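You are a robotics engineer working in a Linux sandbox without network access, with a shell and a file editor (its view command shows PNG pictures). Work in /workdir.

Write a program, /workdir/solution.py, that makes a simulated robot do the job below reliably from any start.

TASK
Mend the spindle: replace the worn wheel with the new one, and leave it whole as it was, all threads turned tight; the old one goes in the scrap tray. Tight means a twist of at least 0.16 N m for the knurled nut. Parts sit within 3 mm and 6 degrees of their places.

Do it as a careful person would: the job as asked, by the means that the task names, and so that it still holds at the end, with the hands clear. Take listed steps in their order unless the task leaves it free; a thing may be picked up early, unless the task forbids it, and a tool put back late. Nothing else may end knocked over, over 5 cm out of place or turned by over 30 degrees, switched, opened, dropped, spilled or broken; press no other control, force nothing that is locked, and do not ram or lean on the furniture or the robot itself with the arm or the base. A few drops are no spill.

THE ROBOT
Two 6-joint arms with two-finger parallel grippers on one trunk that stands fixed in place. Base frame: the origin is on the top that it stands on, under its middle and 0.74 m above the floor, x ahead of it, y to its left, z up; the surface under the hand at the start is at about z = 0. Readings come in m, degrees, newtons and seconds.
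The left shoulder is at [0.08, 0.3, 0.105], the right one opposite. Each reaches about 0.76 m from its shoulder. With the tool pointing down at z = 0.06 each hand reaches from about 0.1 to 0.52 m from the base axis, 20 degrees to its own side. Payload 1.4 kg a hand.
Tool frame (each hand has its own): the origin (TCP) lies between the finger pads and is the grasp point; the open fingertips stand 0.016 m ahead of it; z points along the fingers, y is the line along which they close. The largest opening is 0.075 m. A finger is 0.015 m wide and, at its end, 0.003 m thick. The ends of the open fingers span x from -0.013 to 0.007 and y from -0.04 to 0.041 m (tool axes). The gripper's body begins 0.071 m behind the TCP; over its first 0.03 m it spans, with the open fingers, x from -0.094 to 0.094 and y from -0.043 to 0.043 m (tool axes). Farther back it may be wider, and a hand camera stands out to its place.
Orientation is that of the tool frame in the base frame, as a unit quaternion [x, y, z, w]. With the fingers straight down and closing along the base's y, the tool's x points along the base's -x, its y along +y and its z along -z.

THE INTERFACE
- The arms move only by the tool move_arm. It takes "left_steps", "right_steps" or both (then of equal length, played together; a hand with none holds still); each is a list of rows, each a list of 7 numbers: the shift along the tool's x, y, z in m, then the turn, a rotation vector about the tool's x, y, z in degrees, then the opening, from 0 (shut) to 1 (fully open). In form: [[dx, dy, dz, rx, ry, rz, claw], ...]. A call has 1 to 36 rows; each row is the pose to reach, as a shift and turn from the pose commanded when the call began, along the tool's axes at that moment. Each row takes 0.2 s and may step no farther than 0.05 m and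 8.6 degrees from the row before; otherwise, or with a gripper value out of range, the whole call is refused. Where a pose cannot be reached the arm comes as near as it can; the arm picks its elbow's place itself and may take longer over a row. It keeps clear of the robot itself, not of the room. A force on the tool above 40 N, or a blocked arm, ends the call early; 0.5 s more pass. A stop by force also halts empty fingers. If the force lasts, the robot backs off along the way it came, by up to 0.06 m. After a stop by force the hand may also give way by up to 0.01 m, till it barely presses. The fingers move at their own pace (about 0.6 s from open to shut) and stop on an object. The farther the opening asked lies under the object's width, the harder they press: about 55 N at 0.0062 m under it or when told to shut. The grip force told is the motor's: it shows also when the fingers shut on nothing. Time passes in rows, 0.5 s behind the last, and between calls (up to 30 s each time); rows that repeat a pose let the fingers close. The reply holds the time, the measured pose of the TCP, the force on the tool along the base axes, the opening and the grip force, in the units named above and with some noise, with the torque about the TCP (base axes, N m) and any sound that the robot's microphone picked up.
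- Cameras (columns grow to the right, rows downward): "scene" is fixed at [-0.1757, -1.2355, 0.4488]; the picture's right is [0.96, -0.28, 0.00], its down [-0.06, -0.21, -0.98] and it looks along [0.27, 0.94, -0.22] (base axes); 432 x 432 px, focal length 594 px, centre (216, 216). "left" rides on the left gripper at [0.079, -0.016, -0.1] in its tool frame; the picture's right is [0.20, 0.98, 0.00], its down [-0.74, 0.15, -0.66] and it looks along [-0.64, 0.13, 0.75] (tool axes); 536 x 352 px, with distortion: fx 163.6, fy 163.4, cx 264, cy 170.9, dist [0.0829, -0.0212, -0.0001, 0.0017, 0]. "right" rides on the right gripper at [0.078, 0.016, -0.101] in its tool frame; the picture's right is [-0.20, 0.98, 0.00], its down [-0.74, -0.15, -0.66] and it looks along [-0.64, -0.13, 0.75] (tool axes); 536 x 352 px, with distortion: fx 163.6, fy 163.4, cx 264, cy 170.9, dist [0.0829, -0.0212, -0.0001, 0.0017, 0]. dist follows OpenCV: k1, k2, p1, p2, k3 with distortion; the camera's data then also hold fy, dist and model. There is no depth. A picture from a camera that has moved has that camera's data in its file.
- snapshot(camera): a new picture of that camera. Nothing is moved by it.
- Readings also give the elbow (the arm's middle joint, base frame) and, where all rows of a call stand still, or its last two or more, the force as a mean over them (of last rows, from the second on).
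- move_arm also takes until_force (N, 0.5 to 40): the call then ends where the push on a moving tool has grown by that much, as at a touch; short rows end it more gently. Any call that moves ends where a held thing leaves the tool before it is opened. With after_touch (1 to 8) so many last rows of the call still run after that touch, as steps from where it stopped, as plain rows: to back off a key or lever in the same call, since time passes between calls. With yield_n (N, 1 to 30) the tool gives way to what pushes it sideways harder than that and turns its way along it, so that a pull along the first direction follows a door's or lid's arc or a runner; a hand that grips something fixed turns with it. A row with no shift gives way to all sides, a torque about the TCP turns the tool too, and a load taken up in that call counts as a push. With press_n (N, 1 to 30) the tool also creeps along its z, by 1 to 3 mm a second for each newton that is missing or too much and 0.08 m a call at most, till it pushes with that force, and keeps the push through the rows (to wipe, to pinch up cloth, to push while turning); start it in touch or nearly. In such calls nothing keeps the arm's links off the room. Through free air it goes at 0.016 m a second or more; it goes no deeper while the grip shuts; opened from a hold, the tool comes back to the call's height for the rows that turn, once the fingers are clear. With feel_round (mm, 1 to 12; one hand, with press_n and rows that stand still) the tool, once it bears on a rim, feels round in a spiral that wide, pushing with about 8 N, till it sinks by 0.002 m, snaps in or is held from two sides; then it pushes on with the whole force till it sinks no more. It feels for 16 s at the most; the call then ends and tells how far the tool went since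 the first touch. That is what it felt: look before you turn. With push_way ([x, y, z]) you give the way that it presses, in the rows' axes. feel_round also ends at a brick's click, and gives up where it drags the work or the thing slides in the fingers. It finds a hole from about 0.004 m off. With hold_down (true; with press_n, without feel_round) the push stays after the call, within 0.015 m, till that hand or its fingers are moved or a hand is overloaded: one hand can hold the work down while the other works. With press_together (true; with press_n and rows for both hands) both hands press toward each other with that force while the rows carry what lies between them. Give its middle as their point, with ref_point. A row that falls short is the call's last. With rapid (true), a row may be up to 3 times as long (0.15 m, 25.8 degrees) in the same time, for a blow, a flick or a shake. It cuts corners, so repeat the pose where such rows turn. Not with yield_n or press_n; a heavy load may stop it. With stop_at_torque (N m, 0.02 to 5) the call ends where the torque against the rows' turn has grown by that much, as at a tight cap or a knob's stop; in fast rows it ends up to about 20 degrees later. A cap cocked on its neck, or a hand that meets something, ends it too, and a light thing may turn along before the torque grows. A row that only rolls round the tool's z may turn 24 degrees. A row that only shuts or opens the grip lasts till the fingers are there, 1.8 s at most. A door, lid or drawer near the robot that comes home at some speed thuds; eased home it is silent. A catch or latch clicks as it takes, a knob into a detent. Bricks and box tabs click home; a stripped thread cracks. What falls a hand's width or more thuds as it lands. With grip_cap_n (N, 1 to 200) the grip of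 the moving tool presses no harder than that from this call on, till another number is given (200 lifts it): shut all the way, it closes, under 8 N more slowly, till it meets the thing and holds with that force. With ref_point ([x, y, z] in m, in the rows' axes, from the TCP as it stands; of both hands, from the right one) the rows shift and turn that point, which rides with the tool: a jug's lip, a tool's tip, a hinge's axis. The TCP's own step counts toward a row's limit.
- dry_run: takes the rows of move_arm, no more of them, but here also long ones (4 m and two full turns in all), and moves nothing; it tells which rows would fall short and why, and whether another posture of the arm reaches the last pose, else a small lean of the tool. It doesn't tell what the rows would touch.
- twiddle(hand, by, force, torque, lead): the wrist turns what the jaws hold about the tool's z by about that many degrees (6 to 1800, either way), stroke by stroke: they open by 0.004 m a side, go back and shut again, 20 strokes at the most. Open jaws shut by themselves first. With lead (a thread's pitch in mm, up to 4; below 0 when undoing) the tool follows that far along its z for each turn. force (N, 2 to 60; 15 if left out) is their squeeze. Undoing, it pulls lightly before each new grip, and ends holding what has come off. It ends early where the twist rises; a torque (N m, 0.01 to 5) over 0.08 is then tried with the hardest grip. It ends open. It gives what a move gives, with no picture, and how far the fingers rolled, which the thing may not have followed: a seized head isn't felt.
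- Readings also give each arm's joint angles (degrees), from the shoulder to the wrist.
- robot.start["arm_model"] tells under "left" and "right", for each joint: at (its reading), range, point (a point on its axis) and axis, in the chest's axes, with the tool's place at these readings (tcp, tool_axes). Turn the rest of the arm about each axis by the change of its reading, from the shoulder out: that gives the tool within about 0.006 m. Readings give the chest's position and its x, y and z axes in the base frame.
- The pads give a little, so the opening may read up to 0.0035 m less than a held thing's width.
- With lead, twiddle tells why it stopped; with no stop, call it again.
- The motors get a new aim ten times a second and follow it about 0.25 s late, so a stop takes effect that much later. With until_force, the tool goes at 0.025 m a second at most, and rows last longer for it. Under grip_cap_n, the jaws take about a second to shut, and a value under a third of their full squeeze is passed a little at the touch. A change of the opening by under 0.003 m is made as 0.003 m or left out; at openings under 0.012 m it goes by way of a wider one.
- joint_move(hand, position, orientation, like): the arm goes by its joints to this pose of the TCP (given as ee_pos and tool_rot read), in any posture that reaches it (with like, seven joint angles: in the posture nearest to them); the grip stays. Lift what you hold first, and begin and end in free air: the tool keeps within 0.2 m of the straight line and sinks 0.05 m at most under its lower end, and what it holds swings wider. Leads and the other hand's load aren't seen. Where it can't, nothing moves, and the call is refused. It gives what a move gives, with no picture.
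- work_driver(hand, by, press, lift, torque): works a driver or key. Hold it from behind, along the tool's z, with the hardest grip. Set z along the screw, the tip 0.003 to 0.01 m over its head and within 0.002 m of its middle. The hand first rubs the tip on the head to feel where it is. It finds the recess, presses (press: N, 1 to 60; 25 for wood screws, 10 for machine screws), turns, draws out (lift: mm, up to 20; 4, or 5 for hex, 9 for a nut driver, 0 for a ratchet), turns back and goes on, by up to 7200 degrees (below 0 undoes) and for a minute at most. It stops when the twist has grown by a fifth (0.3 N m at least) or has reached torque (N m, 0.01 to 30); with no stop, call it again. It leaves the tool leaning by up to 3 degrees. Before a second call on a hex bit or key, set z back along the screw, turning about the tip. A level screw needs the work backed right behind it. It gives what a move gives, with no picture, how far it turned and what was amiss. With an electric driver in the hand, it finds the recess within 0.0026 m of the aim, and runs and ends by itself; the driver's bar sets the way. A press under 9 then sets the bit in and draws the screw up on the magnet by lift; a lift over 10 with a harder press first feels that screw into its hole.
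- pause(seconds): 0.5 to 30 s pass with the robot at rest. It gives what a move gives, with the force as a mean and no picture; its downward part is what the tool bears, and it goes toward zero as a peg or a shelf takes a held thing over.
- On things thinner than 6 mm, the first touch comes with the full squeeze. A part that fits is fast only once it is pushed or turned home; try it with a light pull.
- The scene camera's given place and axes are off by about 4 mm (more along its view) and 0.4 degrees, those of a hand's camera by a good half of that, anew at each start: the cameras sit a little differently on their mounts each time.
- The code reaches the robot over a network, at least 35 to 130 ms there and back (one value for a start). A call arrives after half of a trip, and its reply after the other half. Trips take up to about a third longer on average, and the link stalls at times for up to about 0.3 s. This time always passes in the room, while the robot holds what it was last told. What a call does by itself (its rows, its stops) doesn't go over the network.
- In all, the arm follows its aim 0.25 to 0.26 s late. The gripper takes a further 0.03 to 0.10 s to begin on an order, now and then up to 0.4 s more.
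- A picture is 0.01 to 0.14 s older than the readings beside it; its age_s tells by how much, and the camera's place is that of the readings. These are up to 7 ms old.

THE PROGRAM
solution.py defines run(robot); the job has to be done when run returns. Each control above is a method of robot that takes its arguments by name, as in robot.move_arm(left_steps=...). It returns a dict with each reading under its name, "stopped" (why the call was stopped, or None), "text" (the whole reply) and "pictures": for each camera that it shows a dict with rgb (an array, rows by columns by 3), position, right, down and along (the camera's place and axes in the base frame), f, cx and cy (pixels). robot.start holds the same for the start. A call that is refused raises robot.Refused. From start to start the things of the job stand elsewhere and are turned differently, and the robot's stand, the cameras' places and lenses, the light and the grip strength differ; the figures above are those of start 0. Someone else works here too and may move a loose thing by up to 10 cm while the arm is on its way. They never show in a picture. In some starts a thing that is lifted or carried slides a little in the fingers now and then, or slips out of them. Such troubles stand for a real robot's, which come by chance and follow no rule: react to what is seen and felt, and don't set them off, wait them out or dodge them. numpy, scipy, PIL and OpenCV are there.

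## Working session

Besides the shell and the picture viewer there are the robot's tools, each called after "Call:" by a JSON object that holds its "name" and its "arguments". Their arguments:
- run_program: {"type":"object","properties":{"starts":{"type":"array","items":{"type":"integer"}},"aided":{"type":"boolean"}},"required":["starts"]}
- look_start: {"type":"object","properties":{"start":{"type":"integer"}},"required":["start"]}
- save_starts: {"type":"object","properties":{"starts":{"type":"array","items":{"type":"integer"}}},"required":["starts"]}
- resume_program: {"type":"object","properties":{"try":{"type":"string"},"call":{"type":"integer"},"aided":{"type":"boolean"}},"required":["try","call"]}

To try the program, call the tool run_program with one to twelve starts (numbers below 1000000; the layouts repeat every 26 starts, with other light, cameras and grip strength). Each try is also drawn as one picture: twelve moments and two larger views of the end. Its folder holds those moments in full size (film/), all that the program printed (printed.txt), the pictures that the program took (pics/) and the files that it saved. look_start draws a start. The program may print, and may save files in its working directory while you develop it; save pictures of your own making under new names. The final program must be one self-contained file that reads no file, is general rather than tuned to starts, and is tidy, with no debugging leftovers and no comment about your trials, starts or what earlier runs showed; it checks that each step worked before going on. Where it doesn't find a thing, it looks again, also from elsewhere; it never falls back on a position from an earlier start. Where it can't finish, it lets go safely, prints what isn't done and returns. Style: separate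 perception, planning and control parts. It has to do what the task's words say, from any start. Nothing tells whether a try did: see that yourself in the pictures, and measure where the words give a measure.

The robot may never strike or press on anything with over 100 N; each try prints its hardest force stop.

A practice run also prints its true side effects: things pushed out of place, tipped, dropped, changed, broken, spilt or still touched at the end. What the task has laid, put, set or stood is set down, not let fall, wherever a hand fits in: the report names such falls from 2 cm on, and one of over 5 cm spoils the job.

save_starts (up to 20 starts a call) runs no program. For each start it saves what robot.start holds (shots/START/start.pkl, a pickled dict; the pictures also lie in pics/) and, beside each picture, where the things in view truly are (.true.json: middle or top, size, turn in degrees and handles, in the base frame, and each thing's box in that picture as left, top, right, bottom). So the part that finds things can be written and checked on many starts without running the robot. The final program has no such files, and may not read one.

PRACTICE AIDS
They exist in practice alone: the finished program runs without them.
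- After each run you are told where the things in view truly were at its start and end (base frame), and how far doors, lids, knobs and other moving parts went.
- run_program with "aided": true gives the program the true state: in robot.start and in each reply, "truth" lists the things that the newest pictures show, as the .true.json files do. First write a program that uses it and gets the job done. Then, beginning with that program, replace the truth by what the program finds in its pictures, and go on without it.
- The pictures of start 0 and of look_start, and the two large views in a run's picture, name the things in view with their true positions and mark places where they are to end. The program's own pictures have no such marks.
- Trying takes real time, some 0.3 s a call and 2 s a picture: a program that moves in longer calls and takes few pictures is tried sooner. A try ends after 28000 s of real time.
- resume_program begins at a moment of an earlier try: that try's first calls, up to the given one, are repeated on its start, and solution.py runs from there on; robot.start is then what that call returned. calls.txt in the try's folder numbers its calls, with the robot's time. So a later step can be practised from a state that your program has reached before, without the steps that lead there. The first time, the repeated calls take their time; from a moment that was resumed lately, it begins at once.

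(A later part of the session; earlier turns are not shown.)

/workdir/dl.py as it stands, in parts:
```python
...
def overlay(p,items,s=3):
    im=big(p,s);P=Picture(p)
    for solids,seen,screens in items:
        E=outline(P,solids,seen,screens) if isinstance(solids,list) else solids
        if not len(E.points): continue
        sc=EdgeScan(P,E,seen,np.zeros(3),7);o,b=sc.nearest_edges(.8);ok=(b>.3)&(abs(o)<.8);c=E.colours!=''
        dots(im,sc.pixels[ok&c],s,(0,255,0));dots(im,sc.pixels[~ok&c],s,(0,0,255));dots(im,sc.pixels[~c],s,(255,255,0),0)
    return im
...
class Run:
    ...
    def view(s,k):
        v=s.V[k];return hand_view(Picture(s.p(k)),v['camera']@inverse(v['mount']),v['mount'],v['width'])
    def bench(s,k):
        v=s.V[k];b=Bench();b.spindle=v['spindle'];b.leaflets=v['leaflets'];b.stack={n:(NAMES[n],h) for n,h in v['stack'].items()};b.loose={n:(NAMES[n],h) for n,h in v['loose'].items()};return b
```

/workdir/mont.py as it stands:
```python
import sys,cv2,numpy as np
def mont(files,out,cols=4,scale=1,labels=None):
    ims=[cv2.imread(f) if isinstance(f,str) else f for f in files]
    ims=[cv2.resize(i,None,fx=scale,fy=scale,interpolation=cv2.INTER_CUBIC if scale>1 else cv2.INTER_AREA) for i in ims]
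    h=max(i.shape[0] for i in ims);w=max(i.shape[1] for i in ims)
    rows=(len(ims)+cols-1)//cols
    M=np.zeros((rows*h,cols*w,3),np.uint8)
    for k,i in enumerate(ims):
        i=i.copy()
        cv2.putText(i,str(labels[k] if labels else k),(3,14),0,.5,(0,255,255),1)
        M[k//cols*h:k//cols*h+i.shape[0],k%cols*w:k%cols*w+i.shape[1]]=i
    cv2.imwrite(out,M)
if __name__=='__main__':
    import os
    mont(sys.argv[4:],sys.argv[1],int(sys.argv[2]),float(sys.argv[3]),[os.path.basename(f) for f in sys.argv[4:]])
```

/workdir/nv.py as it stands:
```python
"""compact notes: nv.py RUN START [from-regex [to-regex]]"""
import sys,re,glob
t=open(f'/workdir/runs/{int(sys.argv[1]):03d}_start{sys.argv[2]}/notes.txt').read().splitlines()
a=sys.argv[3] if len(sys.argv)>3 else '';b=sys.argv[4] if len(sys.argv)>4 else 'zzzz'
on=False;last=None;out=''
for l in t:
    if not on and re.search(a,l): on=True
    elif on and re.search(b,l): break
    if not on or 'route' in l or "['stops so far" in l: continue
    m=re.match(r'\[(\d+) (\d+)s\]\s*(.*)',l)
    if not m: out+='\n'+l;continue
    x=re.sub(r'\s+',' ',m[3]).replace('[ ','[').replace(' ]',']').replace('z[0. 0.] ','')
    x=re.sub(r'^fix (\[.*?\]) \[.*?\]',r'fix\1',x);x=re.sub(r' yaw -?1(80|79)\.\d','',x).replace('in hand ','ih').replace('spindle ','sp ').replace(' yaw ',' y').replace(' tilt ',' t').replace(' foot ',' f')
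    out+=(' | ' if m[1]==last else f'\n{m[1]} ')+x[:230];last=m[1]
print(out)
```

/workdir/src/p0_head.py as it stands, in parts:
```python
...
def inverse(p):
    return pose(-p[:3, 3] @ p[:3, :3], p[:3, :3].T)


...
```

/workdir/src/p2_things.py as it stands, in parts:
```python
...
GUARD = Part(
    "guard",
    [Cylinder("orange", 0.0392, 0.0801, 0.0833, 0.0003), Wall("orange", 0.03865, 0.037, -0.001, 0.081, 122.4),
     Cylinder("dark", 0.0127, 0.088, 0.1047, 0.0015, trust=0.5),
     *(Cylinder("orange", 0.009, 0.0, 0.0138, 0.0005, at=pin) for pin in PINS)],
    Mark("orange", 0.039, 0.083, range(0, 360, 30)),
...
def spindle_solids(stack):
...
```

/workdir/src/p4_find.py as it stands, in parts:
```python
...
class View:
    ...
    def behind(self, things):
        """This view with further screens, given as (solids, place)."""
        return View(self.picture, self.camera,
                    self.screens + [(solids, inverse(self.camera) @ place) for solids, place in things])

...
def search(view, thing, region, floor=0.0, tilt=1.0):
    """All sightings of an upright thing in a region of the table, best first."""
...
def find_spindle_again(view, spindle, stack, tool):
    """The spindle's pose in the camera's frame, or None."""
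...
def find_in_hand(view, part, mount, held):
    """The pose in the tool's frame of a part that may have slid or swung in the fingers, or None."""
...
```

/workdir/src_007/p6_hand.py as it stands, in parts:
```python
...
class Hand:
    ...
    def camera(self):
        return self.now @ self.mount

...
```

Call:
{"name": "run_program", "arguments": {"starts": [0,2,4,6,11,16,19,25], "aided": true}}

```text
start 0: the program ran to its end; ended at 811 s after 447 calls; force stops 0; side effects: none; picture: runs/011_start0/film.png
truly, at the start (base frame, m): new wheel middle [0.228, -0.289, 0.016], turned 14.0 degrees; wheel guard middle [0.2, -0.17, 0.117], turned -90.0 degrees; knurled nut middle [0.2, -0.17, 0.127], turned -90.0 degrees; worn wheel middle [0.2, -0.17, 0.09], turned -90.0 degrees; leaflet middle [0.391, -0.245, 0.133], turned -85.0 degrees; lid knob middle [0.15, 0.42, 0.01], turned -90.0 degrees; tumbler lid middle [0.22, 0.565, 0.011], turned -90.0 degrees; scrap tray middle [0.136, 0.083, 0.015], turned -90.0 degrees; guide pillar middle [0.099, -0.695, 0.053], turned -90.0 degrees; guide pillar middle [0.051, -0.695, 0.053], turned -90.0 degrees; die spring middle [0.245, -0.765, 0.015], turned -90.0 degrees; spring board middle [0.035, 0.525, 0.01], turned -90.0 degrees
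truly, at the end (base frame, m): new wheel middle [0.2, -0.17, 0.09], turned 3.0 degrees; wheel flange middle [0.2, -0.17, 0.113], turned -91.0 degrees; wheel guard middle [0.2, -0.17, 0.117], turned -90.0 degrees; knurled nut middle [0.2, -0.17, 0.127], turned -38.0 degrees; worn wheel middle [0.136, 0.085, 0.02], turned -85.0 degrees; scrap top [0.136, 0.083, 0.004], turned -90.0 degrees; lid knob middle [0.15, 0.42, 0.01], turned -90.0 degrees; tumbler lid middle [0.22, 0.565, 0.011], turned -90.0 degrees; spring board middle [0.035, 0.525, 0.01], turned -90.0 degrees; leaflet middle [0.391, -0.245, 0.133], turned -85.0 degrees; guide pillar middle [0.099, -0.695, 0.053], turned -90.0 degrees; guide pillar middle [0.051, -0.695, 0.053], turned -90.0 degrees; die bush middle [0.18, -0.75, 0.011], turned -90.0 degrees; punch middle [0.051, -0.74, 0.034], turned -90.0 degrees; die spring middle [0.245, -0.765, 0.015], turned -90.0 degrees; white tool block middle [0.075, -0.77, 0.013], turned -90.0 degrees
Trying again: the new wheel slipped out of the fingers.
Trying again: the guard did not go on the spindle.
The new wheel is on, the nut is tight, the guard is back and the worn wheel lies in the scrap tray.

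start 2: the program ran to its end; ended at 710 s after 412 calls; force stops 0; side effects: none; picture: runs/011_start2/film.png
truly, at the start (base frame, m): new wheel middle [0.166, -0.238, 0.016], turned 6.0 degrees; wheel flange middle [0.2, -0.07, 0.113], turned -90.0 degrees; wheel guard middle [0.2, -0.07, 0.117], turned -90.0 degrees; knurled nut middle [0.2, -0.07, 0.127], turned -90.0 degrees; worn wheel middle [0.2, -0.07, 0.09], turned -90.0 degrees; scrap top [0.185, 0.134, 0.004], turned -78.0 degrees; scrap tray middle [0.185, 0.134, 0.015], turned -78.0 degrees; leaflet middle [0.474, -0.009, 0.133], turned -91.0 degrees; lid knob middle [0.15, 0.52, 0.01], turned -90.0 degrees; die spring middle [0.245, -0.665, 0.015], turned -90.0 degrees; tumbler lid middle [0.22, 0.665, 0.011], turned -90.0 degrees; guide pillar middle [0.099, -0.595, 0.053], turned -90.0 degrees; die bush middle [0.18, -0.65, 0.011], turned -90.0 degrees; bowl nut middle [0.035, 0.52, 0.014], turned -90.0 degrees
truly, at the end (base frame, m): new wheel middle [0.2, -0.07, 0.09], turned 76.0 degrees; wheel flange middle [0.2, -0.07, 0.113], turned -89.0 degrees; wheel guard middle [0.2, -0.07, 0.117], turned -90.0 degrees; knurled nut middle [0.2, -0.07, 0.127], turned -51.0 degrees; worn wheel middle [0.187, 0.134, 0.02], turned -73.0 degrees; scrap top [0.185, 0.134, 0.004], turned -78.0 degrees; lid knob middle [0.15, 0.52, 0.01], turned -90.0 degrees; guide pillar middle [0.099, -0.595, 0.053], turned -90.0 degrees; guide pillar middle [0.051, -0.595, 0.053], turned -90.0 degrees; bowl nut middle [0.035, 0.52, 0.014], turned -90.0 degrees; punch middle [0.099, -0.64, 0.034], turned -90.0 degrees; die bush middle [0.18, -0.65, 0.011], turned -90.0 degrees; thick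 washer middle [0.035, 0.585, 0.017], turned -90.0 degrees; punch middle [0.051, -0.64, 0.034], turned -90.0 degrees; die spring middle [0.245, -0.665, 0.015], turned -90.0 degrees; tumbler lid middle [0.22, 0.665, 0.011], turned -90.0 degrees
The new wheel is on, the nut is tight, the guard is back and the worn wheel lies in the scrap tray.

start 4: the program ran to its end; ended at 697 s after 396 calls; force stops 0; side effects: none; picture: runs/011_start4/film.png
truly, at the start (base frame, m): new wheel middle [0.258, -0.197, 0.016], turned 102.0 degrees; wheel flange middle [0.2, -0.07, 0.113], turned -90.0 degrees; wheel guard middle [0.2, -0.07, 0.117], turned -90.0 degrees; knurled nut middle [0.2, -0.07, 0.127], turned -90.0 degrees; worn wheel middle [0.2, -0.07, 0.09], turned -90.0 degrees; scrap top [0.123, 0.105, 0.004], turned -83.0 degrees; leaflet middle [0.494, -0.047, 0.133], turned -99.0 degrees; scrap tray middle [0.123, 0.105, 0.015], turned -83.0 degrees; guide pillar middle [0.099, -0.595, 0.053], turned -90.0 degrees; die spring middle [0.245, -0.665, 0.015], turned -90.0 degrees; guide pillar middle [0.051, -0.595, 0.053], turned -90.0 degrees; punch middle [0.099, -0.64, 0.034], turned -90.0 degrees; punch middle [0.051, -0.64, 0.034], turned -90.0 degrees
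truly, at the end (base frame, m): new wheel middle [0.2, -0.07, 0.09], turned 82.0 degrees; wheel flange middle [0.2, -0.07, 0.113], turned -90.0 degrees; wheel guard middle [0.2, -0.07, 0.117], turned -89.0 degrees; knurled nut middle [0.2, -0.07, 0.127], turned -52.0 degrees; worn wheel middle [0.123, 0.111, 0.02], turned -68.0 degrees; scrap top [0.123, 0.105, 0.004], turned -83.0 degrees; guide pillar middle [0.099, -0.595, 0.053], turned -90.0 degrees; guide pillar middle [0.051, -0.595, 0.053], turned -90.0 degrees; punch middle [0.099, -0.64, 0.034], turned -90.0 degrees; die bush middle [0.18, -0.65, 0.011], turned -90.0 degrees; punch middle [0.051, -0.64, 0.034], turned -90.0 degrees; die spring middle [0.245, -0.665, 0.015], turned -90.0 degrees; white tool block middle [0.075, -0.67, 0.013], turned -90.0 degrees; scrap tray middle [0.123, 0.105, 0.015], turned -83.0 degrees
The new wheel is on, the nut is tight, the guard is back and the worn wheel lies in the scrap tray.

start 6: the program ran to its end; ended at 690 s after 369 calls; force stops 0; side effects: none; picture: runs/011_start6/film.png
truly, at the start (base frame, m): new wheel middle [0.026, -0.131, 0.016], turned -56.0 degrees; wheel flange middle [0.2, 0.03, 0.113], turned -90.0 degrees; wheel guard middle [0.2, 0.03, 0.117], turned -90.0 degrees; knurled nut middle [0.2, 0.03, 0.127], turned -90.0 degrees; worn wheel middle [0.2, 0.03, 0.09], turned -90.0 degrees; scrap tray middle [0.241, 0.243, 0.015], turned -49.0 degrees; leaflet middle [0.487, -0.104, 0.133], turned -98.0 degrees; guide pillar middle [0.099, -0.495, 0.053], turned -90.0 degrees; die spring middle [0.245, -0.565, 0.015], turned -90.0 degrees; die bush middle [0.18, -0.55, 0.011], turned -90.0 degrees; guide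 pillar middle [0.051, -0.495, 0.053], turned -90.0 degrees; white tool block middle [0.075, -0.57, 0.013], turned -90.0 degrees; lid knob middle [0.15, 0.62, 0.01], turned -90.0 degrees
truly, at the end (base frame, m): new wheel middle [0.2, 0.03, 0.09], turned -64.0 degrees; wheel flange middle [0.2, 0.03, 0.113], turned -90.0 degrees; wheel guard middle [0.37, 0.23, 0.053], turned -17.0 degrees; knurled nut middle [0.2, 0.03, 0.127], turned -49.0 degrees; worn wheel middle [0.242, 0.246, 0.02], turned -26.0 degrees; guide pillar middle [0.099, -0.495, 0.053], turned -90.0 degrees; punch middle [0.099, -0.54, 0.034], turned -90.0 degrees; guide pillar middle [0.051, -0.495, 0.053], turned -90.0 degrees; die bush middle [0.18, -0.55, 0.011], turned -90.0 degrees; die spring middle [0.245, -0.565, 0.015], turned -90.0 degrees; punch middle [0.051, -0.54, 0.034], turned -90.0 degrees; lid knob middle [0.15, 0.62, 0.01], turned -90.0 degrees; white tool block middle [0.075, -0.57, 0.013], turned -90.0 degrees; scrap tray middle [0.241, 0.243, 0.015], turned -49.0 degrees; tumbler lid middle [0.22, 0.765, 0.011], turned -90.0 degrees; spring board middle [0.035, 0.725, 0.01], turned -90.0 degrees
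Trying again: no hand gets at the guard.
Trying again: no hand gets at the guard.
Trying again: no hand gets at the guard.
Trying again: no hand gets at the guard.
Trying again: no hand gets at the guard.
Stopped: no hand gets at the guard.
Not done: guard to the spindle.

start 11: the program ran to its end; ended at 697 s after 393 calls; force stops 0; side effects: none; picture: runs/011_start11/film.png
truly, at the start (base frame, m): new wheel middle [0.304, -0.131, 0.016], turned -67.0 degrees; wheel flange middle [0.2, -0.07, 0.113], turned -90.0 degrees; wheel guard middle [0.2, -0.07, 0.117], turned -90.0 degrees; worn wheel middle [0.2, -0.07, 0.09], turned -90.0 degrees; scrap top [0.235, 0.181, 0.004], turned -56.0 degrees; leaflet middle [0.459, -0.188, 0.133], turned -89.0 degrees; scrap tray middle [0.235, 0.181, 0.015], turned -56.0 degrees; die spring middle [0.245, -0.665, 0.015], turned -90.0 degrees; die bush middle [0.18, -0.65, 0.011], turned -90.0 degrees; tumbler lid middle [0.22, 0.665, 0.011], turned -90.0 degrees
truly, at the end (base frame, m): new wheel middle [0.2, -0.07, 0.09], turned -24.0 degrees; wheel flange middle [0.2, -0.07, 0.113], turned -89.0 degrees; wheel guard middle [0.2, -0.07, 0.117], turned -90.0 degrees; worn wheel middle [0.239, 0.184, 0.02], turned -78.0 degrees; guide pillar middle [0.099, -0.595, 0.053], turned -90.0 degrees; guide pillar middle [0.051, -0.595, 0.053], turned -90.0 degrees; die bush middle [0.18, -0.65, 0.011], turned -90.0 degrees; punch middle [0.051, -0.64, 0.034], turned -90.0 degrees; die spring middle [0.245, -0.665, 0.015], turned -90.0 degrees; white tool block middle [0.075, -0.67, 0.013], turned -90.0 degrees; scrap tray middle [0.235, 0.181, 0.015], turned -56.0 degrees; leaflet middle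 [0.459, -0.188, 0.133], turned -89.0 degrees
The new wheel is on, the nut is tight, the guard is back and the worn wheel lies in the scrap tray.

start 16: the program ran to its end; ended at 98 s after 42 calls; force stops 0; side effects: ws guard is still touched; picture: runs/011_start16/film.png
truly, at the start (base frame, m): new wheel middle [0.151, -0.248, 0.016], turned 80.0 degrees; wheel flange middle [0.15, -0.02, 0.113], turned -90.0 degrees; wheel guard middle [0.15, -0.02, 0.117], turned -90.0 degrees; worn wheel middle [0.15, -0.02, 0.09], turned -90.0 degrees; scrap top [0.267, 0.262, 0.004], turned -51.0 degrees; scrap tray middle [0.267, 0.262, 0.015], turned -51.0 degrees; leaflet middle [0.361, -0.112, 0.133], turned -96.0 degrees; guide pillar middle [0.049, -0.545, 0.053], turned -90.0 degrees; white tool block middle [0.025, -0.62, 0.013], turned -90.0 degrees
truly, at the end (base frame, m): new wheel middle [0.151, -0.248, 0.016], turned 80.0 degrees; wheel flange middle [0.15, -0.02, 0.113], turned -90.0 degrees; wheel guard middle [0.145, -0.032, 0.2], turned -90.0 degrees; knurled nut middle [0.15, -0.02, 0.127], turned -90.0 degrees; worn wheel middle [0.15, -0.02, 0.09], turned -90.0 degrees; scrap top [0.267, 0.262, 0.004], turned -51.0 degrees; leaflet middle [0.361, -0.112, 0.133], turned -96.0 degrees; scrap tray middle [0.267, 0.262, 0.015], turned -51.0 degrees; bowl nut middle [-0.015, 0.57, 0.014], turned -90.0 degrees; tumbler lid middle [0.17, 0.715, 0.011], turned -90.0 degrees; spring board middle [-0.015, 0.675, 0.01], turned -90.0 degrees
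Trying again: the right arm finds no free way.
Trying again: the right arm finds no free way.
Trying again: the right arm finds no free way.
Trying again: the right arm finds no free way.
Trying again: the right arm finds no free way.
Stopped: the right arm finds no free way.
Not done: guard to the table, nut to the table, flange to the table, worn wheel to the tray, new wheel to the spindle, flange to the spindle, nut to the spindle, guard to the spindle.
While withdrawing: the right arm finds no free way.
While withdrawing: the right arm finds no free way.

start 19: the program ran to its end; ended at 1118 s after 892 calls; force stops 0; side effects: none; picture: runs/011_start19/film.png
truly, at the start (base frame, m): new wheel middle [0.094, -0.094, 0.016], turned -157.0 degrees; wheel flange middle [0.2, -0.07, 0.113], turned -90.0 degrees; wheel guard middle [0.2, -0.07, 0.117], turned -90.0 degrees; knurled nut middle [0.2, -0.07, 0.127], turned -90.0 degrees; worn wheel middle [0.2, -0.07, 0.09], turned -90.0 degrees; scrap tray middle [0.231, 0.223, 0.015], turned -71.0 degrees; leaflet middle [0.49, 0.013, 0.133], turned -99.0 degrees; lid knob middle [0.15, 0.52, 0.01], turned -90.0 degrees; tumbler lid middle [0.22, 0.665, 0.011], turned -90.0 degrees; bowl nut middle [0.035, 0.52, 0.014], turned -90.0 degrees
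truly, at the end (base frame, m): new wheel middle [0.2, -0.07, 0.09], turned 138.0 degrees; wheel flange middle [0.2, -0.07, 0.113], turned -88.0 degrees; wheel guard middle [0.2, -0.07, 0.117], turned -90.0 degrees; knurled nut middle [0.2, -0.07, 0.127], turned -49.0 degrees; worn wheel middle [0.24, 0.204, 0.02], turned -78.0 degrees; lid knob middle [0.15, 0.52, 0.01], turned -90.0 degrees; guide pillar middle [0.099, -0.595, 0.053], turned -90.0 degrees; guide pillar middle [0.051, -0.595, 0.053], turned -90.0 degrees; bowl nut middle [0.035, 0.52, 0.014], turned -90.0 degrees; punch middle [0.099, -0.64, 0.034], turned -90.0 degrees; die bush middle [0.18, -0.65, 0.011], turned -90.0 degrees; scrap tray middle [0.231, 0.223, 0.015], turned -71.0 degrees; die spring middle [0.245, -0.665, 0.015], turned -90.0 degrees; tumbler lid middle [0.22, 0.665, 0.011], turned -90.0 degrees; punch middle [0.051, -0.64, 0.034], turned -90.0 degrees; spring board middle [0.035, 0.625, 0.01], turned -90.0 degrees
Trying again: the guard did not go on the spindle.
Trying again: the guard did not go on the spindle.
Trying again: the guard did not go on the spindle.
Trying again: the guard did not go on the spindle.
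Trying again: the guard did not go on the spindle.
The new wheel is on, the nut is tight, the guard is back and the worn wheel lies in the scrap tray.

start 25: the program ran to its end; ended at 695 s after 391 calls; force stops 0; side effects: none; picture: runs/011_start25/film.png
truly, at the start (base frame, m): new wheel middle [0.107, 0.071, 0.016], turned -124.0 degrees; wheel flange middle [0.2, 0.08, 0.113], turned -90.0 degrees; wheel guard middle [0.2, 0.08, 0.117], turned -90.0 degrees; knurled nut middle [0.2, 0.08, 0.127], turned -90.0 degrees; worn wheel middle [0.2, 0.08, 0.09], turned -90.0 degrees; scrap top [0.332, 0.31, 0.004], turned -101.0 degrees; scrap tray middle [0.332, 0.31, 0.015], turned -101.0 degrees; leaflet middle [0.491, -0.033, 0.133], turned -91.0 degrees; die spring middle [0.245, -0.515, 0.015], turned -90.0 degrees
truly, at the end (base frame, m): new wheel middle [0.2, 0.08, 0.09], turned -47.0 degrees; wheel flange middle [0.2, 0.08, 0.113], turned -89.0 degrees; wheel guard middle [0.2, 0.08, 0.117], turned -90.0 degrees; knurled nut middle [0.2, 0.08, 0.127], turned -46.0 degrees; worn wheel middle [0.334, 0.31, 0.02], turned -29.0 degrees; guide pillar middle [0.099, -0.445, 0.053], turned -90.0 degrees; punch middle [0.099, -0.49, 0.034], turned -90.0 degrees; die bush middle [0.18, -0.5, 0.011], turned -90.0 degrees; die spring middle [0.245, -0.515, 0.015], turned -90.0 degrees; punch middle [0.051, -0.49, 0.034], turned -90.0 degrees; white tool block middle [0.075, -0.52, 0.013], turned -90.0 degrees; scrap tray middle [0.332, 0.31, 0.015], turned -101.0 degrees; lid knob middle [0.15, 0.67, 0.01], turned -90.0 degrees; bowl nut middle [0.035, 0.67, 0.014], turned -90.0 degrees; thick washer middle [0.035, 0.735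, 0.017], turned -90.0 degrees; coil spring middle [0.035, 0.78, 0.027], turned -90.0 degrees
The new wheel is on, the nut is tight, the guard is back and the worn wheel lies in the scrap tray.
```

```bash
cd /workdir; python3 nv.py 11 0 'STEP new wheel' 'in 0.0' | head -12; python3 nv.py 11 19 'STEP guard spindle' | head -24 | sed 's/held.*T\[/T[/'; python3 nv.py 11 0 'STEP guard spindle' | sed 's/held.*T\[/T[/' | sed -n '6,24p'; python3 nv.py 11 16 '' | tail -14 | head -8; grep -h SLID runs/011_*/notes.txt | wc -l; tail -qn1 runs/011_*/notes.txt
```

```text
186 STEP new wheel spindle
188 look at new wheel [228.8 -296.6 0.1] y0.0 1.0 161 T[0.228, -0.289] f0.0 y14 t0
190 look at new wheel [228.9 -296. 0.] y0.0 0.96 170 T[0.228, -0.289] f0.0 y14 t0
194 ih[(0.85, 116)] | took right 0.0524 [4.2 -0. 24.2] z[-19.8 -0.1] T[0.226, -0.288] f0.038 y14 t0
195 EXTRA ['stopped in row 5 (right hand): the held thing left the tool; the commanded pose is now the measured one'] | STOP right stopped in row 5 (right hand): the held thing left the tool; the commanded pose is now the measured one 0.1509 21.6 | TROUBLE the new wheel slipped out of the fingers
196 STEP new wheel spindle
199 find new wheel [] T[0.242, -0.295] f0.0 y18 t0
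201 find new wheel [] T[0.242, -0.295] f0.0 y18 t0
203 find new wheel [] T[0.242, -0.295] f0.0 y18 t0
205 find new wheel [] T[0.242, -0.295] f0.0 y18 t0
207 find new wheel [] T[0.242, -0.295] f0.0 y18 t0

373 STEP guard spindle
375 look at guard [306. -319.6 -1.1] y-65.0 0.85 204 T[0.312, -0.312] f0.0 y-153 t0
377 look at guard [305.8 -318.9 -1.6] y-65.2 0.83 230 T[0.312, -0.312] f0.0 y-153 t0
383 ih[(0.87, 224)] | SLID [39.6 0. 95.] z[-24.2 0.] y-116.3 -> [42. -1. 94.1] z[-25.3 0.7] y-116.2 | took right 0.0248 [42. -1. 94.1] z[-25.3 0.7] y-116.2 T[0.312, -0.311] f0.036 y-153 t1
385 ih[(0.75, 195)] | sp 0.85 122 | fix[-1.7 0.6 0.7] load [-3.4 -2.3 152.6] z[-0.1 0.8] y0.3 T[0.197, -0.073] f0.151 y-89 t1
387 ih[(0.74, 191)] | sp 0.81 121 | fix[-0.1 -0.6 -0.5] load [-0.5 -1.7 93.9] z[-0.2 0.4] y0.1 T[0.2, -0.072] f0.093 y-88 t1
389 ih[(0.7, 181)] | sp 0.81 120 | fix[-0. -0.2 -0.] load [-0.4 -1.1 92.7] z[-0.1 0.3] y0.4 T[0.2, -0.071] f0.092 y-88 t1
391 ih[(0.7, 180)] | sp 0.82 122 | fix[0.1 0.2 0.1] load [0.8 -0.8 90.3] z[-0.2 0.3] y0.2 T[0.201, -0.071] f0.089 y-88 t1
393 ih[(0.72, 186)] | sp 0.84 122 | fix[-0.1 -0.8 -0.3] load [-0.8 -0.7 87.5] z[0.3 0.3] y0.7 T[0.2, -0.071] f0.086 y-88 t1
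395 ih[(0.72, 185)] | sp 0.84 121 | fix[0.2 -0. 0.1] load [0.2 -0.6 86.9] z[0.2 0.3] y0.6 T[0.201, -0.07] f0.086 y-88 t1
396 in 0.0 [0. 0. 83.1] z[0.1 0.4] y0.7 [0.0, 0.8, -0.5]
397 in 0.004 [0.5 0.3 82.3] z[-0. 0.] y0.5 [-0.3, 0.1, 0.5]
398 in 0.008 [-0.2 0.5 81.1] z[-0.2 -0.6] y0.0 [-0.4, -0.6, 3.6]
399 ih[(0.73, 188)] | sp 0.86 125 | fix[0.7 -0. 0.4] load [0.3 0. 81.4] z[-0.1 -0.3] y-0.0 T[0.2, -0.071] f0.08 y-89 t1
401 ih[(0.72, 187)] | sp 0.81 119 | fix[-0.7 0.9 -0.1] load [-0.6 -2.2 93.6] z[0.3 0.4] y0.6 T[0.2, -0.072] f0.092 y-88 t1
403 ih[(0.7, 181)] | sp 0.79 116 | fix[0.1 -0.3 0.1] load [0.8 -1.5 92.5] z[0.2 0.5] y1.1 T[0.201, -0.072] f0.091 y-87 t1
405 ih[(0.68, 176)] | sp 0.79 115 | fix[-0.2 0. -0.1] load [1.5 -0.4 90.4] z[0.2 0.4] y1.0 T[0.202, -0.071] f0.089 y-88 t1
406 in 0.0 [1.1 0. 83.2] z[0.4 0.5] y0.7 [0.6, 1.4, 1.7]
407 in 0.004 [0.7 -0.1 82.6] z[0.3 0.1] y0.5 [-1.0, -0.5, 2.3]
408 in 0.008 [0.2 0. 82.2] z[0.2 -0.4] y0.3 [-0.3, 0.0, 5.9]
409 ih[(0.73, 189)] | sp 0.85 126 | fix[0.4 -0.2 0.] load [0.2 -0.2 82.2] z[0.5 -0.3] y0.5 T[0.201, -0.071] f0.081 y-88 t1
411 ih[(0.75, 193)] | sp 0.78 112 | fix[-0.4 -0.9 -0.5] load [-5.2 -3.5 92.] z[0.1 0.2] y0.7 T[0.195, -0.073] f0.091 y-88 t1
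413 ih[(0.74, 192)] | sp 0.8 115 | fix[-0.1 0.6 0.2] load [-3.1 -0.2 91.7] z[0.4 0.6] y0.6 T[0.198, -0.07] f0.09 y-88 t1
403 ih[(0.91, 184)] | took right 0.0248 [56. 0.2 85.4] z[-33.6 -0.2] y-67.0 T[0.136, -0.493] f0.036 y161 t1
406 ih[(0.95, 187)] | park [170. -560. 0.] y171.1 0
410 down -0.002 [170. -557.3 4.6] z[0.2 -0.2] y171.3 [-0.2, 3.6, 7.4]
414 look at guard [171.1 -557.4 2.1] y171.4 0.9 152 T[0.165, -0.547] f0.0 y81 t0 | TROUBLE the guard did not go on the spindle | STEP guard spindle
416 look at guard [169.4 -556.2 1.6] y171.4 0.81 207 T[0.165, -0.547] f0.0 y81 t0
418 look at guard [168.8 -556.7 1.6] y171.5 0.74 206 T[0.165, -0.547] f0.0 y81 t0
424 ih[(0.85, 225)] | took right 0.0248 [45.3 -1. 92.4] z[-27.3 0.4] y-126.5 T[0.166, -0.548] f0.034 y81 t1
426 ih[(0.77, 205)] | sp 0.9 143 | fix[-0.8 -0.6 0.3] load [-3.8 -3.3 153.8] z[0.4 0.2] y-0.7 T[0.197, -0.173] f0.152 y-90 t1
428 ih[(0.7, 188)] | sp 0.79 138 | fix[-0.1 0.2 -0.3] load [-2.8 -3.7 94.8] z[0.4 0.5] y0.0 T[0.197, -0.173] f0.093 y-89 t1
430 ih[(0.7, 188)] | sp 0.81 136 | fix[0. -0.6 -0.1] load [-0.6 -1.7 92.1] z[0.5 0.4] y0.1 T[0.2, -0.171] f0.09 y-89 t1
432 ih[(0.72, 193)] | sp 0.83 147 | fix[0.4 -0. -0.] load [-0.8 -1.4 88.6] z[0.7 0.7] y0.2 T[0.2, -0.17] f0.086 y-89 t1
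434 ih[(0.75, 200)] | sp 0.84 150 | fix[-0.4 -0.2 -0.] load [-0.8 -1.4 87.8] z[0.5 0.5] y0.2 T[0.2, -0.17] f0.086 y-89 t1
436 ih[(0.73, 195)] | sp 0.84 150 | fix[-0. -0.2 0.2] load [-0.4 -1.1 86.6] z[0.4 0.4] y0.2 T[0.2, -0.17] f0.085 y-89 t1
438 in 0.0 [-0.7 -1. 84.2] z[0.3 0.4] y0.1 [0.6, -1.1, 0.2]
439 in 0.004 [0.2 -0.1 81.] z[0.3 0.3] y0.2 [0.4, 0.0, -0.4]
440 in 0.008 [0.1 -0.5 75.9] z[0.5 0.3] y0.1 [-0.7, -0.3, -1.4]
441 push 0.004 [0.1 -0.4 64.9] z[-0.1 -0.4] y0.0 [-0.1, 0.1, 3.2]
442 ih[(0.72, 194)] | sp 0.85 164 | fix[0.3 -0.2 -0.2] load [0.3 -0.7 64.8] z[-0.1 -0.3] y0.1 T[0.2, -0.17] f0.064 y-90 t0
446 sp 0.91 129 | fix[0. 0.4 0.2] | on sp guard 0.75 203 [0.2 -0.3 64.6] z[-0.3 -0.3] y-0.1 T[0.2, -0.17] f0.064 y-90 t0

13 survey left [0.0779 -0.0143 -0.1] 3 [165.8 -19.4 -0.4] y0.1
23 survey right [0.0773 0.0178 -0.099] 3 [165.3 -19. 0.4] y0.1 | arm [0.0597 0.3003 0.1053] [0. 0.4 -1.2 -2.3 1.4 0.9] | arm [0.0602 -0.3001 0.1045] [-0. 0.3 -1.6 -1.9 0.6 1.] | sp [165.5 -19.2 0.] y0.1 T[0.15, -0.02] f0.064 y-90 t0 leaflets ['[277.9 -102. 0.] y-5.7', '[341.6 774.6 0.] y0.8'] T[0.361, -0.112] f0.0 y-96 t0
24 find tray [('[281.9 265.4 0.] y129.6', 0.99, 94), ('[264.7 267. 0.] y129.6', 0.91, 108)] T[0.267, 0.262] f0.0 y-51 t0 | find new wheel [('[169.7 -244.6 0.] y0.0', 0.97, 31), ('[168.5 -248.9 0.] y0.0', 0.92, 33)] T[0.151, -0.248] f0.0 y80 t0 | STEP guard table
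27 sp 0.79 211 | fix[0.4 -2.3 -2.2]
29 sp 0.72 232 | fix[-0.3 -0.7 -0.2]
35 ih[(0.64, 163)] | took right 0.0247 [40.3 0.1 95.6] z[-24.2 0.2] y-108.9 T[0.149, -0.022] f0.146 y-90 t0 | TROUBLE the right arm finds no free way
36 STEP guard table | TROUBLE the right arm finds no free way
17
[447 811s] real 766
[393 697s] real 654
[42 98s] real 159
[892 1118s] real 1187
[412 710s] real 662
[391 695s] real 651
[396 697s] real 641
[369 690s] real 617
```

```bash
cd /workdir && cat > a7.py <<'EOF'
import re,glob,sys,numpy as np
np.set_printoptions(precision=1,suppress=True,linewidth=200,sign=' ',floatmode='fixed')
for f in sorted(sum([glob.glob(f'runs/{int(n):03d}_*/notes.txt') for n in sys.argv[1:]],[])):
    D={};part=None;sp=None
    for l in open(f):
        if m:=re.search(r'\] spindle .* T\[(.*?), (.*?)\] foot 0.064',l): sp=np.array([float(m[1]),float(m[2])])
        if m:=re.search(r'STEP (.*) \w+$',l): part=m[1]
        if m:=re.search(r'took (\w)',l): side=m[1]
        if m:=re.search(r'load \[(.*?)\] z\[(.*?)\] yaw (\S+) held.*T\[(.*?), (.*?)\] foot (\S+) yaw (\S+) tilt (\S+)',l):
            p=np.array(m[1].split(),float);z=np.array(m[2].split(),float);h={'guard':52,'nut':6.5,'flange':7}.get(part,16)
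            if p[2]<(86 if part=='guard' else 138): continue
            c=p[:2]+np.radians(z)*h;t=(np.array([float(m[4]),float(m[5])])-sp)*1e3
            D.setdefault(part[:2]+side,[]).append([*(c-t),p[2]-float(m[6])*1e3,(float(m[3])-float(m[7])-90) if part=='guard' else float(m[8])-np.hypot(*z)])
    print(f[5:16],' '.join(f'{k}{np.mean(v,0)}' for k,v in D.items()))
EOF
python3 a7.py 9 11; grep -h SLID runs/011_*/notes.txt | cut -c1-130; OMP_NUM_THREADS=1 python3 - <<'EOF'
from dl import *
ims=[]
for s,k in((19,399),(25,None)):
    R=Run(11,s);k=k or [k for k,V in R.V.items() if V['part']=='guard'][-2];v=R.view(k);V=R.V[k];b=R.bench(k)
    seen=inverse(V['mount'])@find_in_hand(v,GUARD,V['mount'],V['held']);v2=v.behind([(GUARD.solids,v.camera@seen)])
    sp=find_spindle_again(v2,b.spindle,b.stack.values(),v.camera@inverse(V['mount']))
    ims.append(overlay(R.p(k),[(GUARD.solids,seen,v.screens),(spindle_solids(b.stack.values()),sp,v2.screens)],4)[:760,500:1600])
cv2.imwrite('v/a.png',np.hstack(ims))
EOF
```

```text
009_start1/ ner[ 0.1 -0.8  0.8 -0.2] flr[-1.8 -1.6  4.9 -2.1] nur[ 0.2  0.5  1.0  1.5] gur[ 0.1 -0.5  1.8 -0.8]
009_start13 ner[ 0.6 -0.0  0.8 -0.1] flr[ 1.3  0.4 -0.2  0.4] nur[ 0.5  0.4  0.6  1.3] gur[ 0.3 -0.3  0.5 -0.5]
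009_start20 ner[-0.3 -0.7  0.8 -0.3] flr[ 0.8  0.3  0.3  0.0] nur[ 0.0 -0.2  0.8  0.9] gur[ 0.3 -0.8  1.1 -0.8]
009_start3/ ner[ 0.4 -0.0  0.3 -0.1] flr[ 1.0  0.4 -0.2  0.4] nur[ 1.3  0.4  0.1  2.4] gur[ 0.2 -0.2  0.8 -0.7]
011_start0/ ner[ 0.0 -0.1  1.3 -0.1] flr[ 0.6  0.2 -0.1  0.3] nur[ 0.1 -0.2  0.7  0.7] gur[-0.1 -0.5  1.9 -0.8]
011_start11 ner[-0.1 -0.0  1.0  0.1] flr[ 0.6  0.1 -0.1 -0.1] nur[ 0.3 -0.1  0.7  1.2] gur[ 0.4 -0.4  1.7 -0.3]
011_start16 
011_start19 nel[ 0.1 -0.3  0.8  0.2] flr[-0.6 -0.2  1.5 -0.7] nur[ 0.8  1.4 -0.6  1.0] gur[-0.2  0.4  1.3 -1.3]
011_start2/ ner[-0.3  0.2  0.0  0.1] flr[ 0.5  0.4  0.4 -0.7] nur[ 0.8  0.5  0.3  1.6] gur[ 0.4  0.5  1.1 -0.6]
011_start25 ner[ 0.4  0.4  0.4 -0.3] fll[ 0.1 -0.1  0.7  0.3] nul[ 0.7 -1.1 -0.3  1.8] gul[ 0.1 -0.2  1.2  0.7]
011_start4/ ner[ 0.1 -0.6  0.8 -0.6] flr[ 1.1  0.4 -0.2  0.5] nur[ 0.5  0.3  0.8  1.4] gur[ 0.4 -0.4  1.8 -0.5]
011_start6/ ner[ 0.2 -0.4  0.8 -0.2] fll[-0.0  0.5  1.3  0.1] nul[ 1.4 -1.5 -0.4  3.2]
[157 318s] SLID [ 3.1 -0.  21.4] z[-16.8   0. ] yaw 180.0 -> [ 5.1 -0.2 23.3] z[-17.1   0. ] yaw -180.0
[257 465s] SLID [ 3.1  0.  21.4] z[-16.8   0. ] yaw -180.0 -> [ 5.  -0.1 23.2] z[-16.8   0.1] yaw -180.0
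[270 481s] SLID [ 4.8 -0.3 23.6] z[-16.8   0.4] yaw -180.0 -> [ 6.9 -0.1 26.8] z[-17.2   0.3] yaw -180.0
[371 669s] SLID [39.6  0.  95. ] z[-24.2   0. ] yaw -117.5 -> [43.5 -3.1 93. ] z[-24.2   1.8] yaw -117.2
[138 275s] SLID [ 1.2  0.  18.3] z[-11.9   0. ] yaw 180.0 -> [-1.7  0.1 17.6] z[-12.2  -0. ] yaw 180.0
[200 362s] SLID [ 6.5  0.  23.3] z[-25.1   0. ] yaw 180.0 -> [ 9.9 -0.8 18.4] z[-24.2   0.5] yaw 180.0
[383 668s] SLID [39.6  0.  95. ] z[-24.2   0. ] yaw -116.3 -> [42.  -1.  94.1] z[-25.3   0.7] yaw -116.2
[472 747s] SLID [39.6  0.  95. ] z[-24.2   0. ] yaw -117.2 -> [41.2 -2.3 94.8] z[-24.8   1.4] yaw -117.4
[567 830s] SLID [39.6  0.  95. ] z[-24.2   0. ] yaw -117.1 -> [42.7 -2.2 94. ] z[-25.1   1.4] yaw -117.0
[652 906s] SLID [39.6  0.  95. ] z[-24.2   0. ] yaw -117.7 -> [42.  -2.5 94.6] z[-24.9   1.6] yaw -117.7
[747 987s] SLID [39.6  0.  95. ] z[-24.2   0. ] yaw -117.5 -> [42.3 -2.4 94.4] z[-25.    1.5] yaw -117.5
[771 1009s] SLID [41.6 -2.3 95.2] z[-24.6   1.6] yaw -116.8 -> [45.3 -2.1 93.3] z[-26.9   1.4] yaw -117.2
[839 1069s] SLID [39.6  0.  95. ] z[-24.2   0. ] yaw -118.4 -> [42.9 -2.3 94. ] z[-25.3   1.5] yaw -118.0
[185 346s] SLID [ 3.7  0.  24.7] z[-19.5  -0.1] yaw -180.0 -> [ 4.9  0.  26.9] z[-19.   -0.2] yaw -180.0
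[199 368s] SLID [ 6.5  0.  23.3] z[-25.1   0. ] yaw 180.0 -> [ 8.1 -0.  18.9] z[-24.4  -0.2] yaw -180.0
[204 382s] SLID [ 4.8  0.  24. ] z[-19.6   0. ] yaw -180.0 -> [ 6.9 -0.  20.9] z[-19.5  -0.3] yaw -180.0
[260 451s] SLID [ 1.2  0.  18.3] z[-11.9   0. ] yaw 180.0 -> [-3.1 -0.8 21.9] z[-8.8  0.4] yaw -180.0
```

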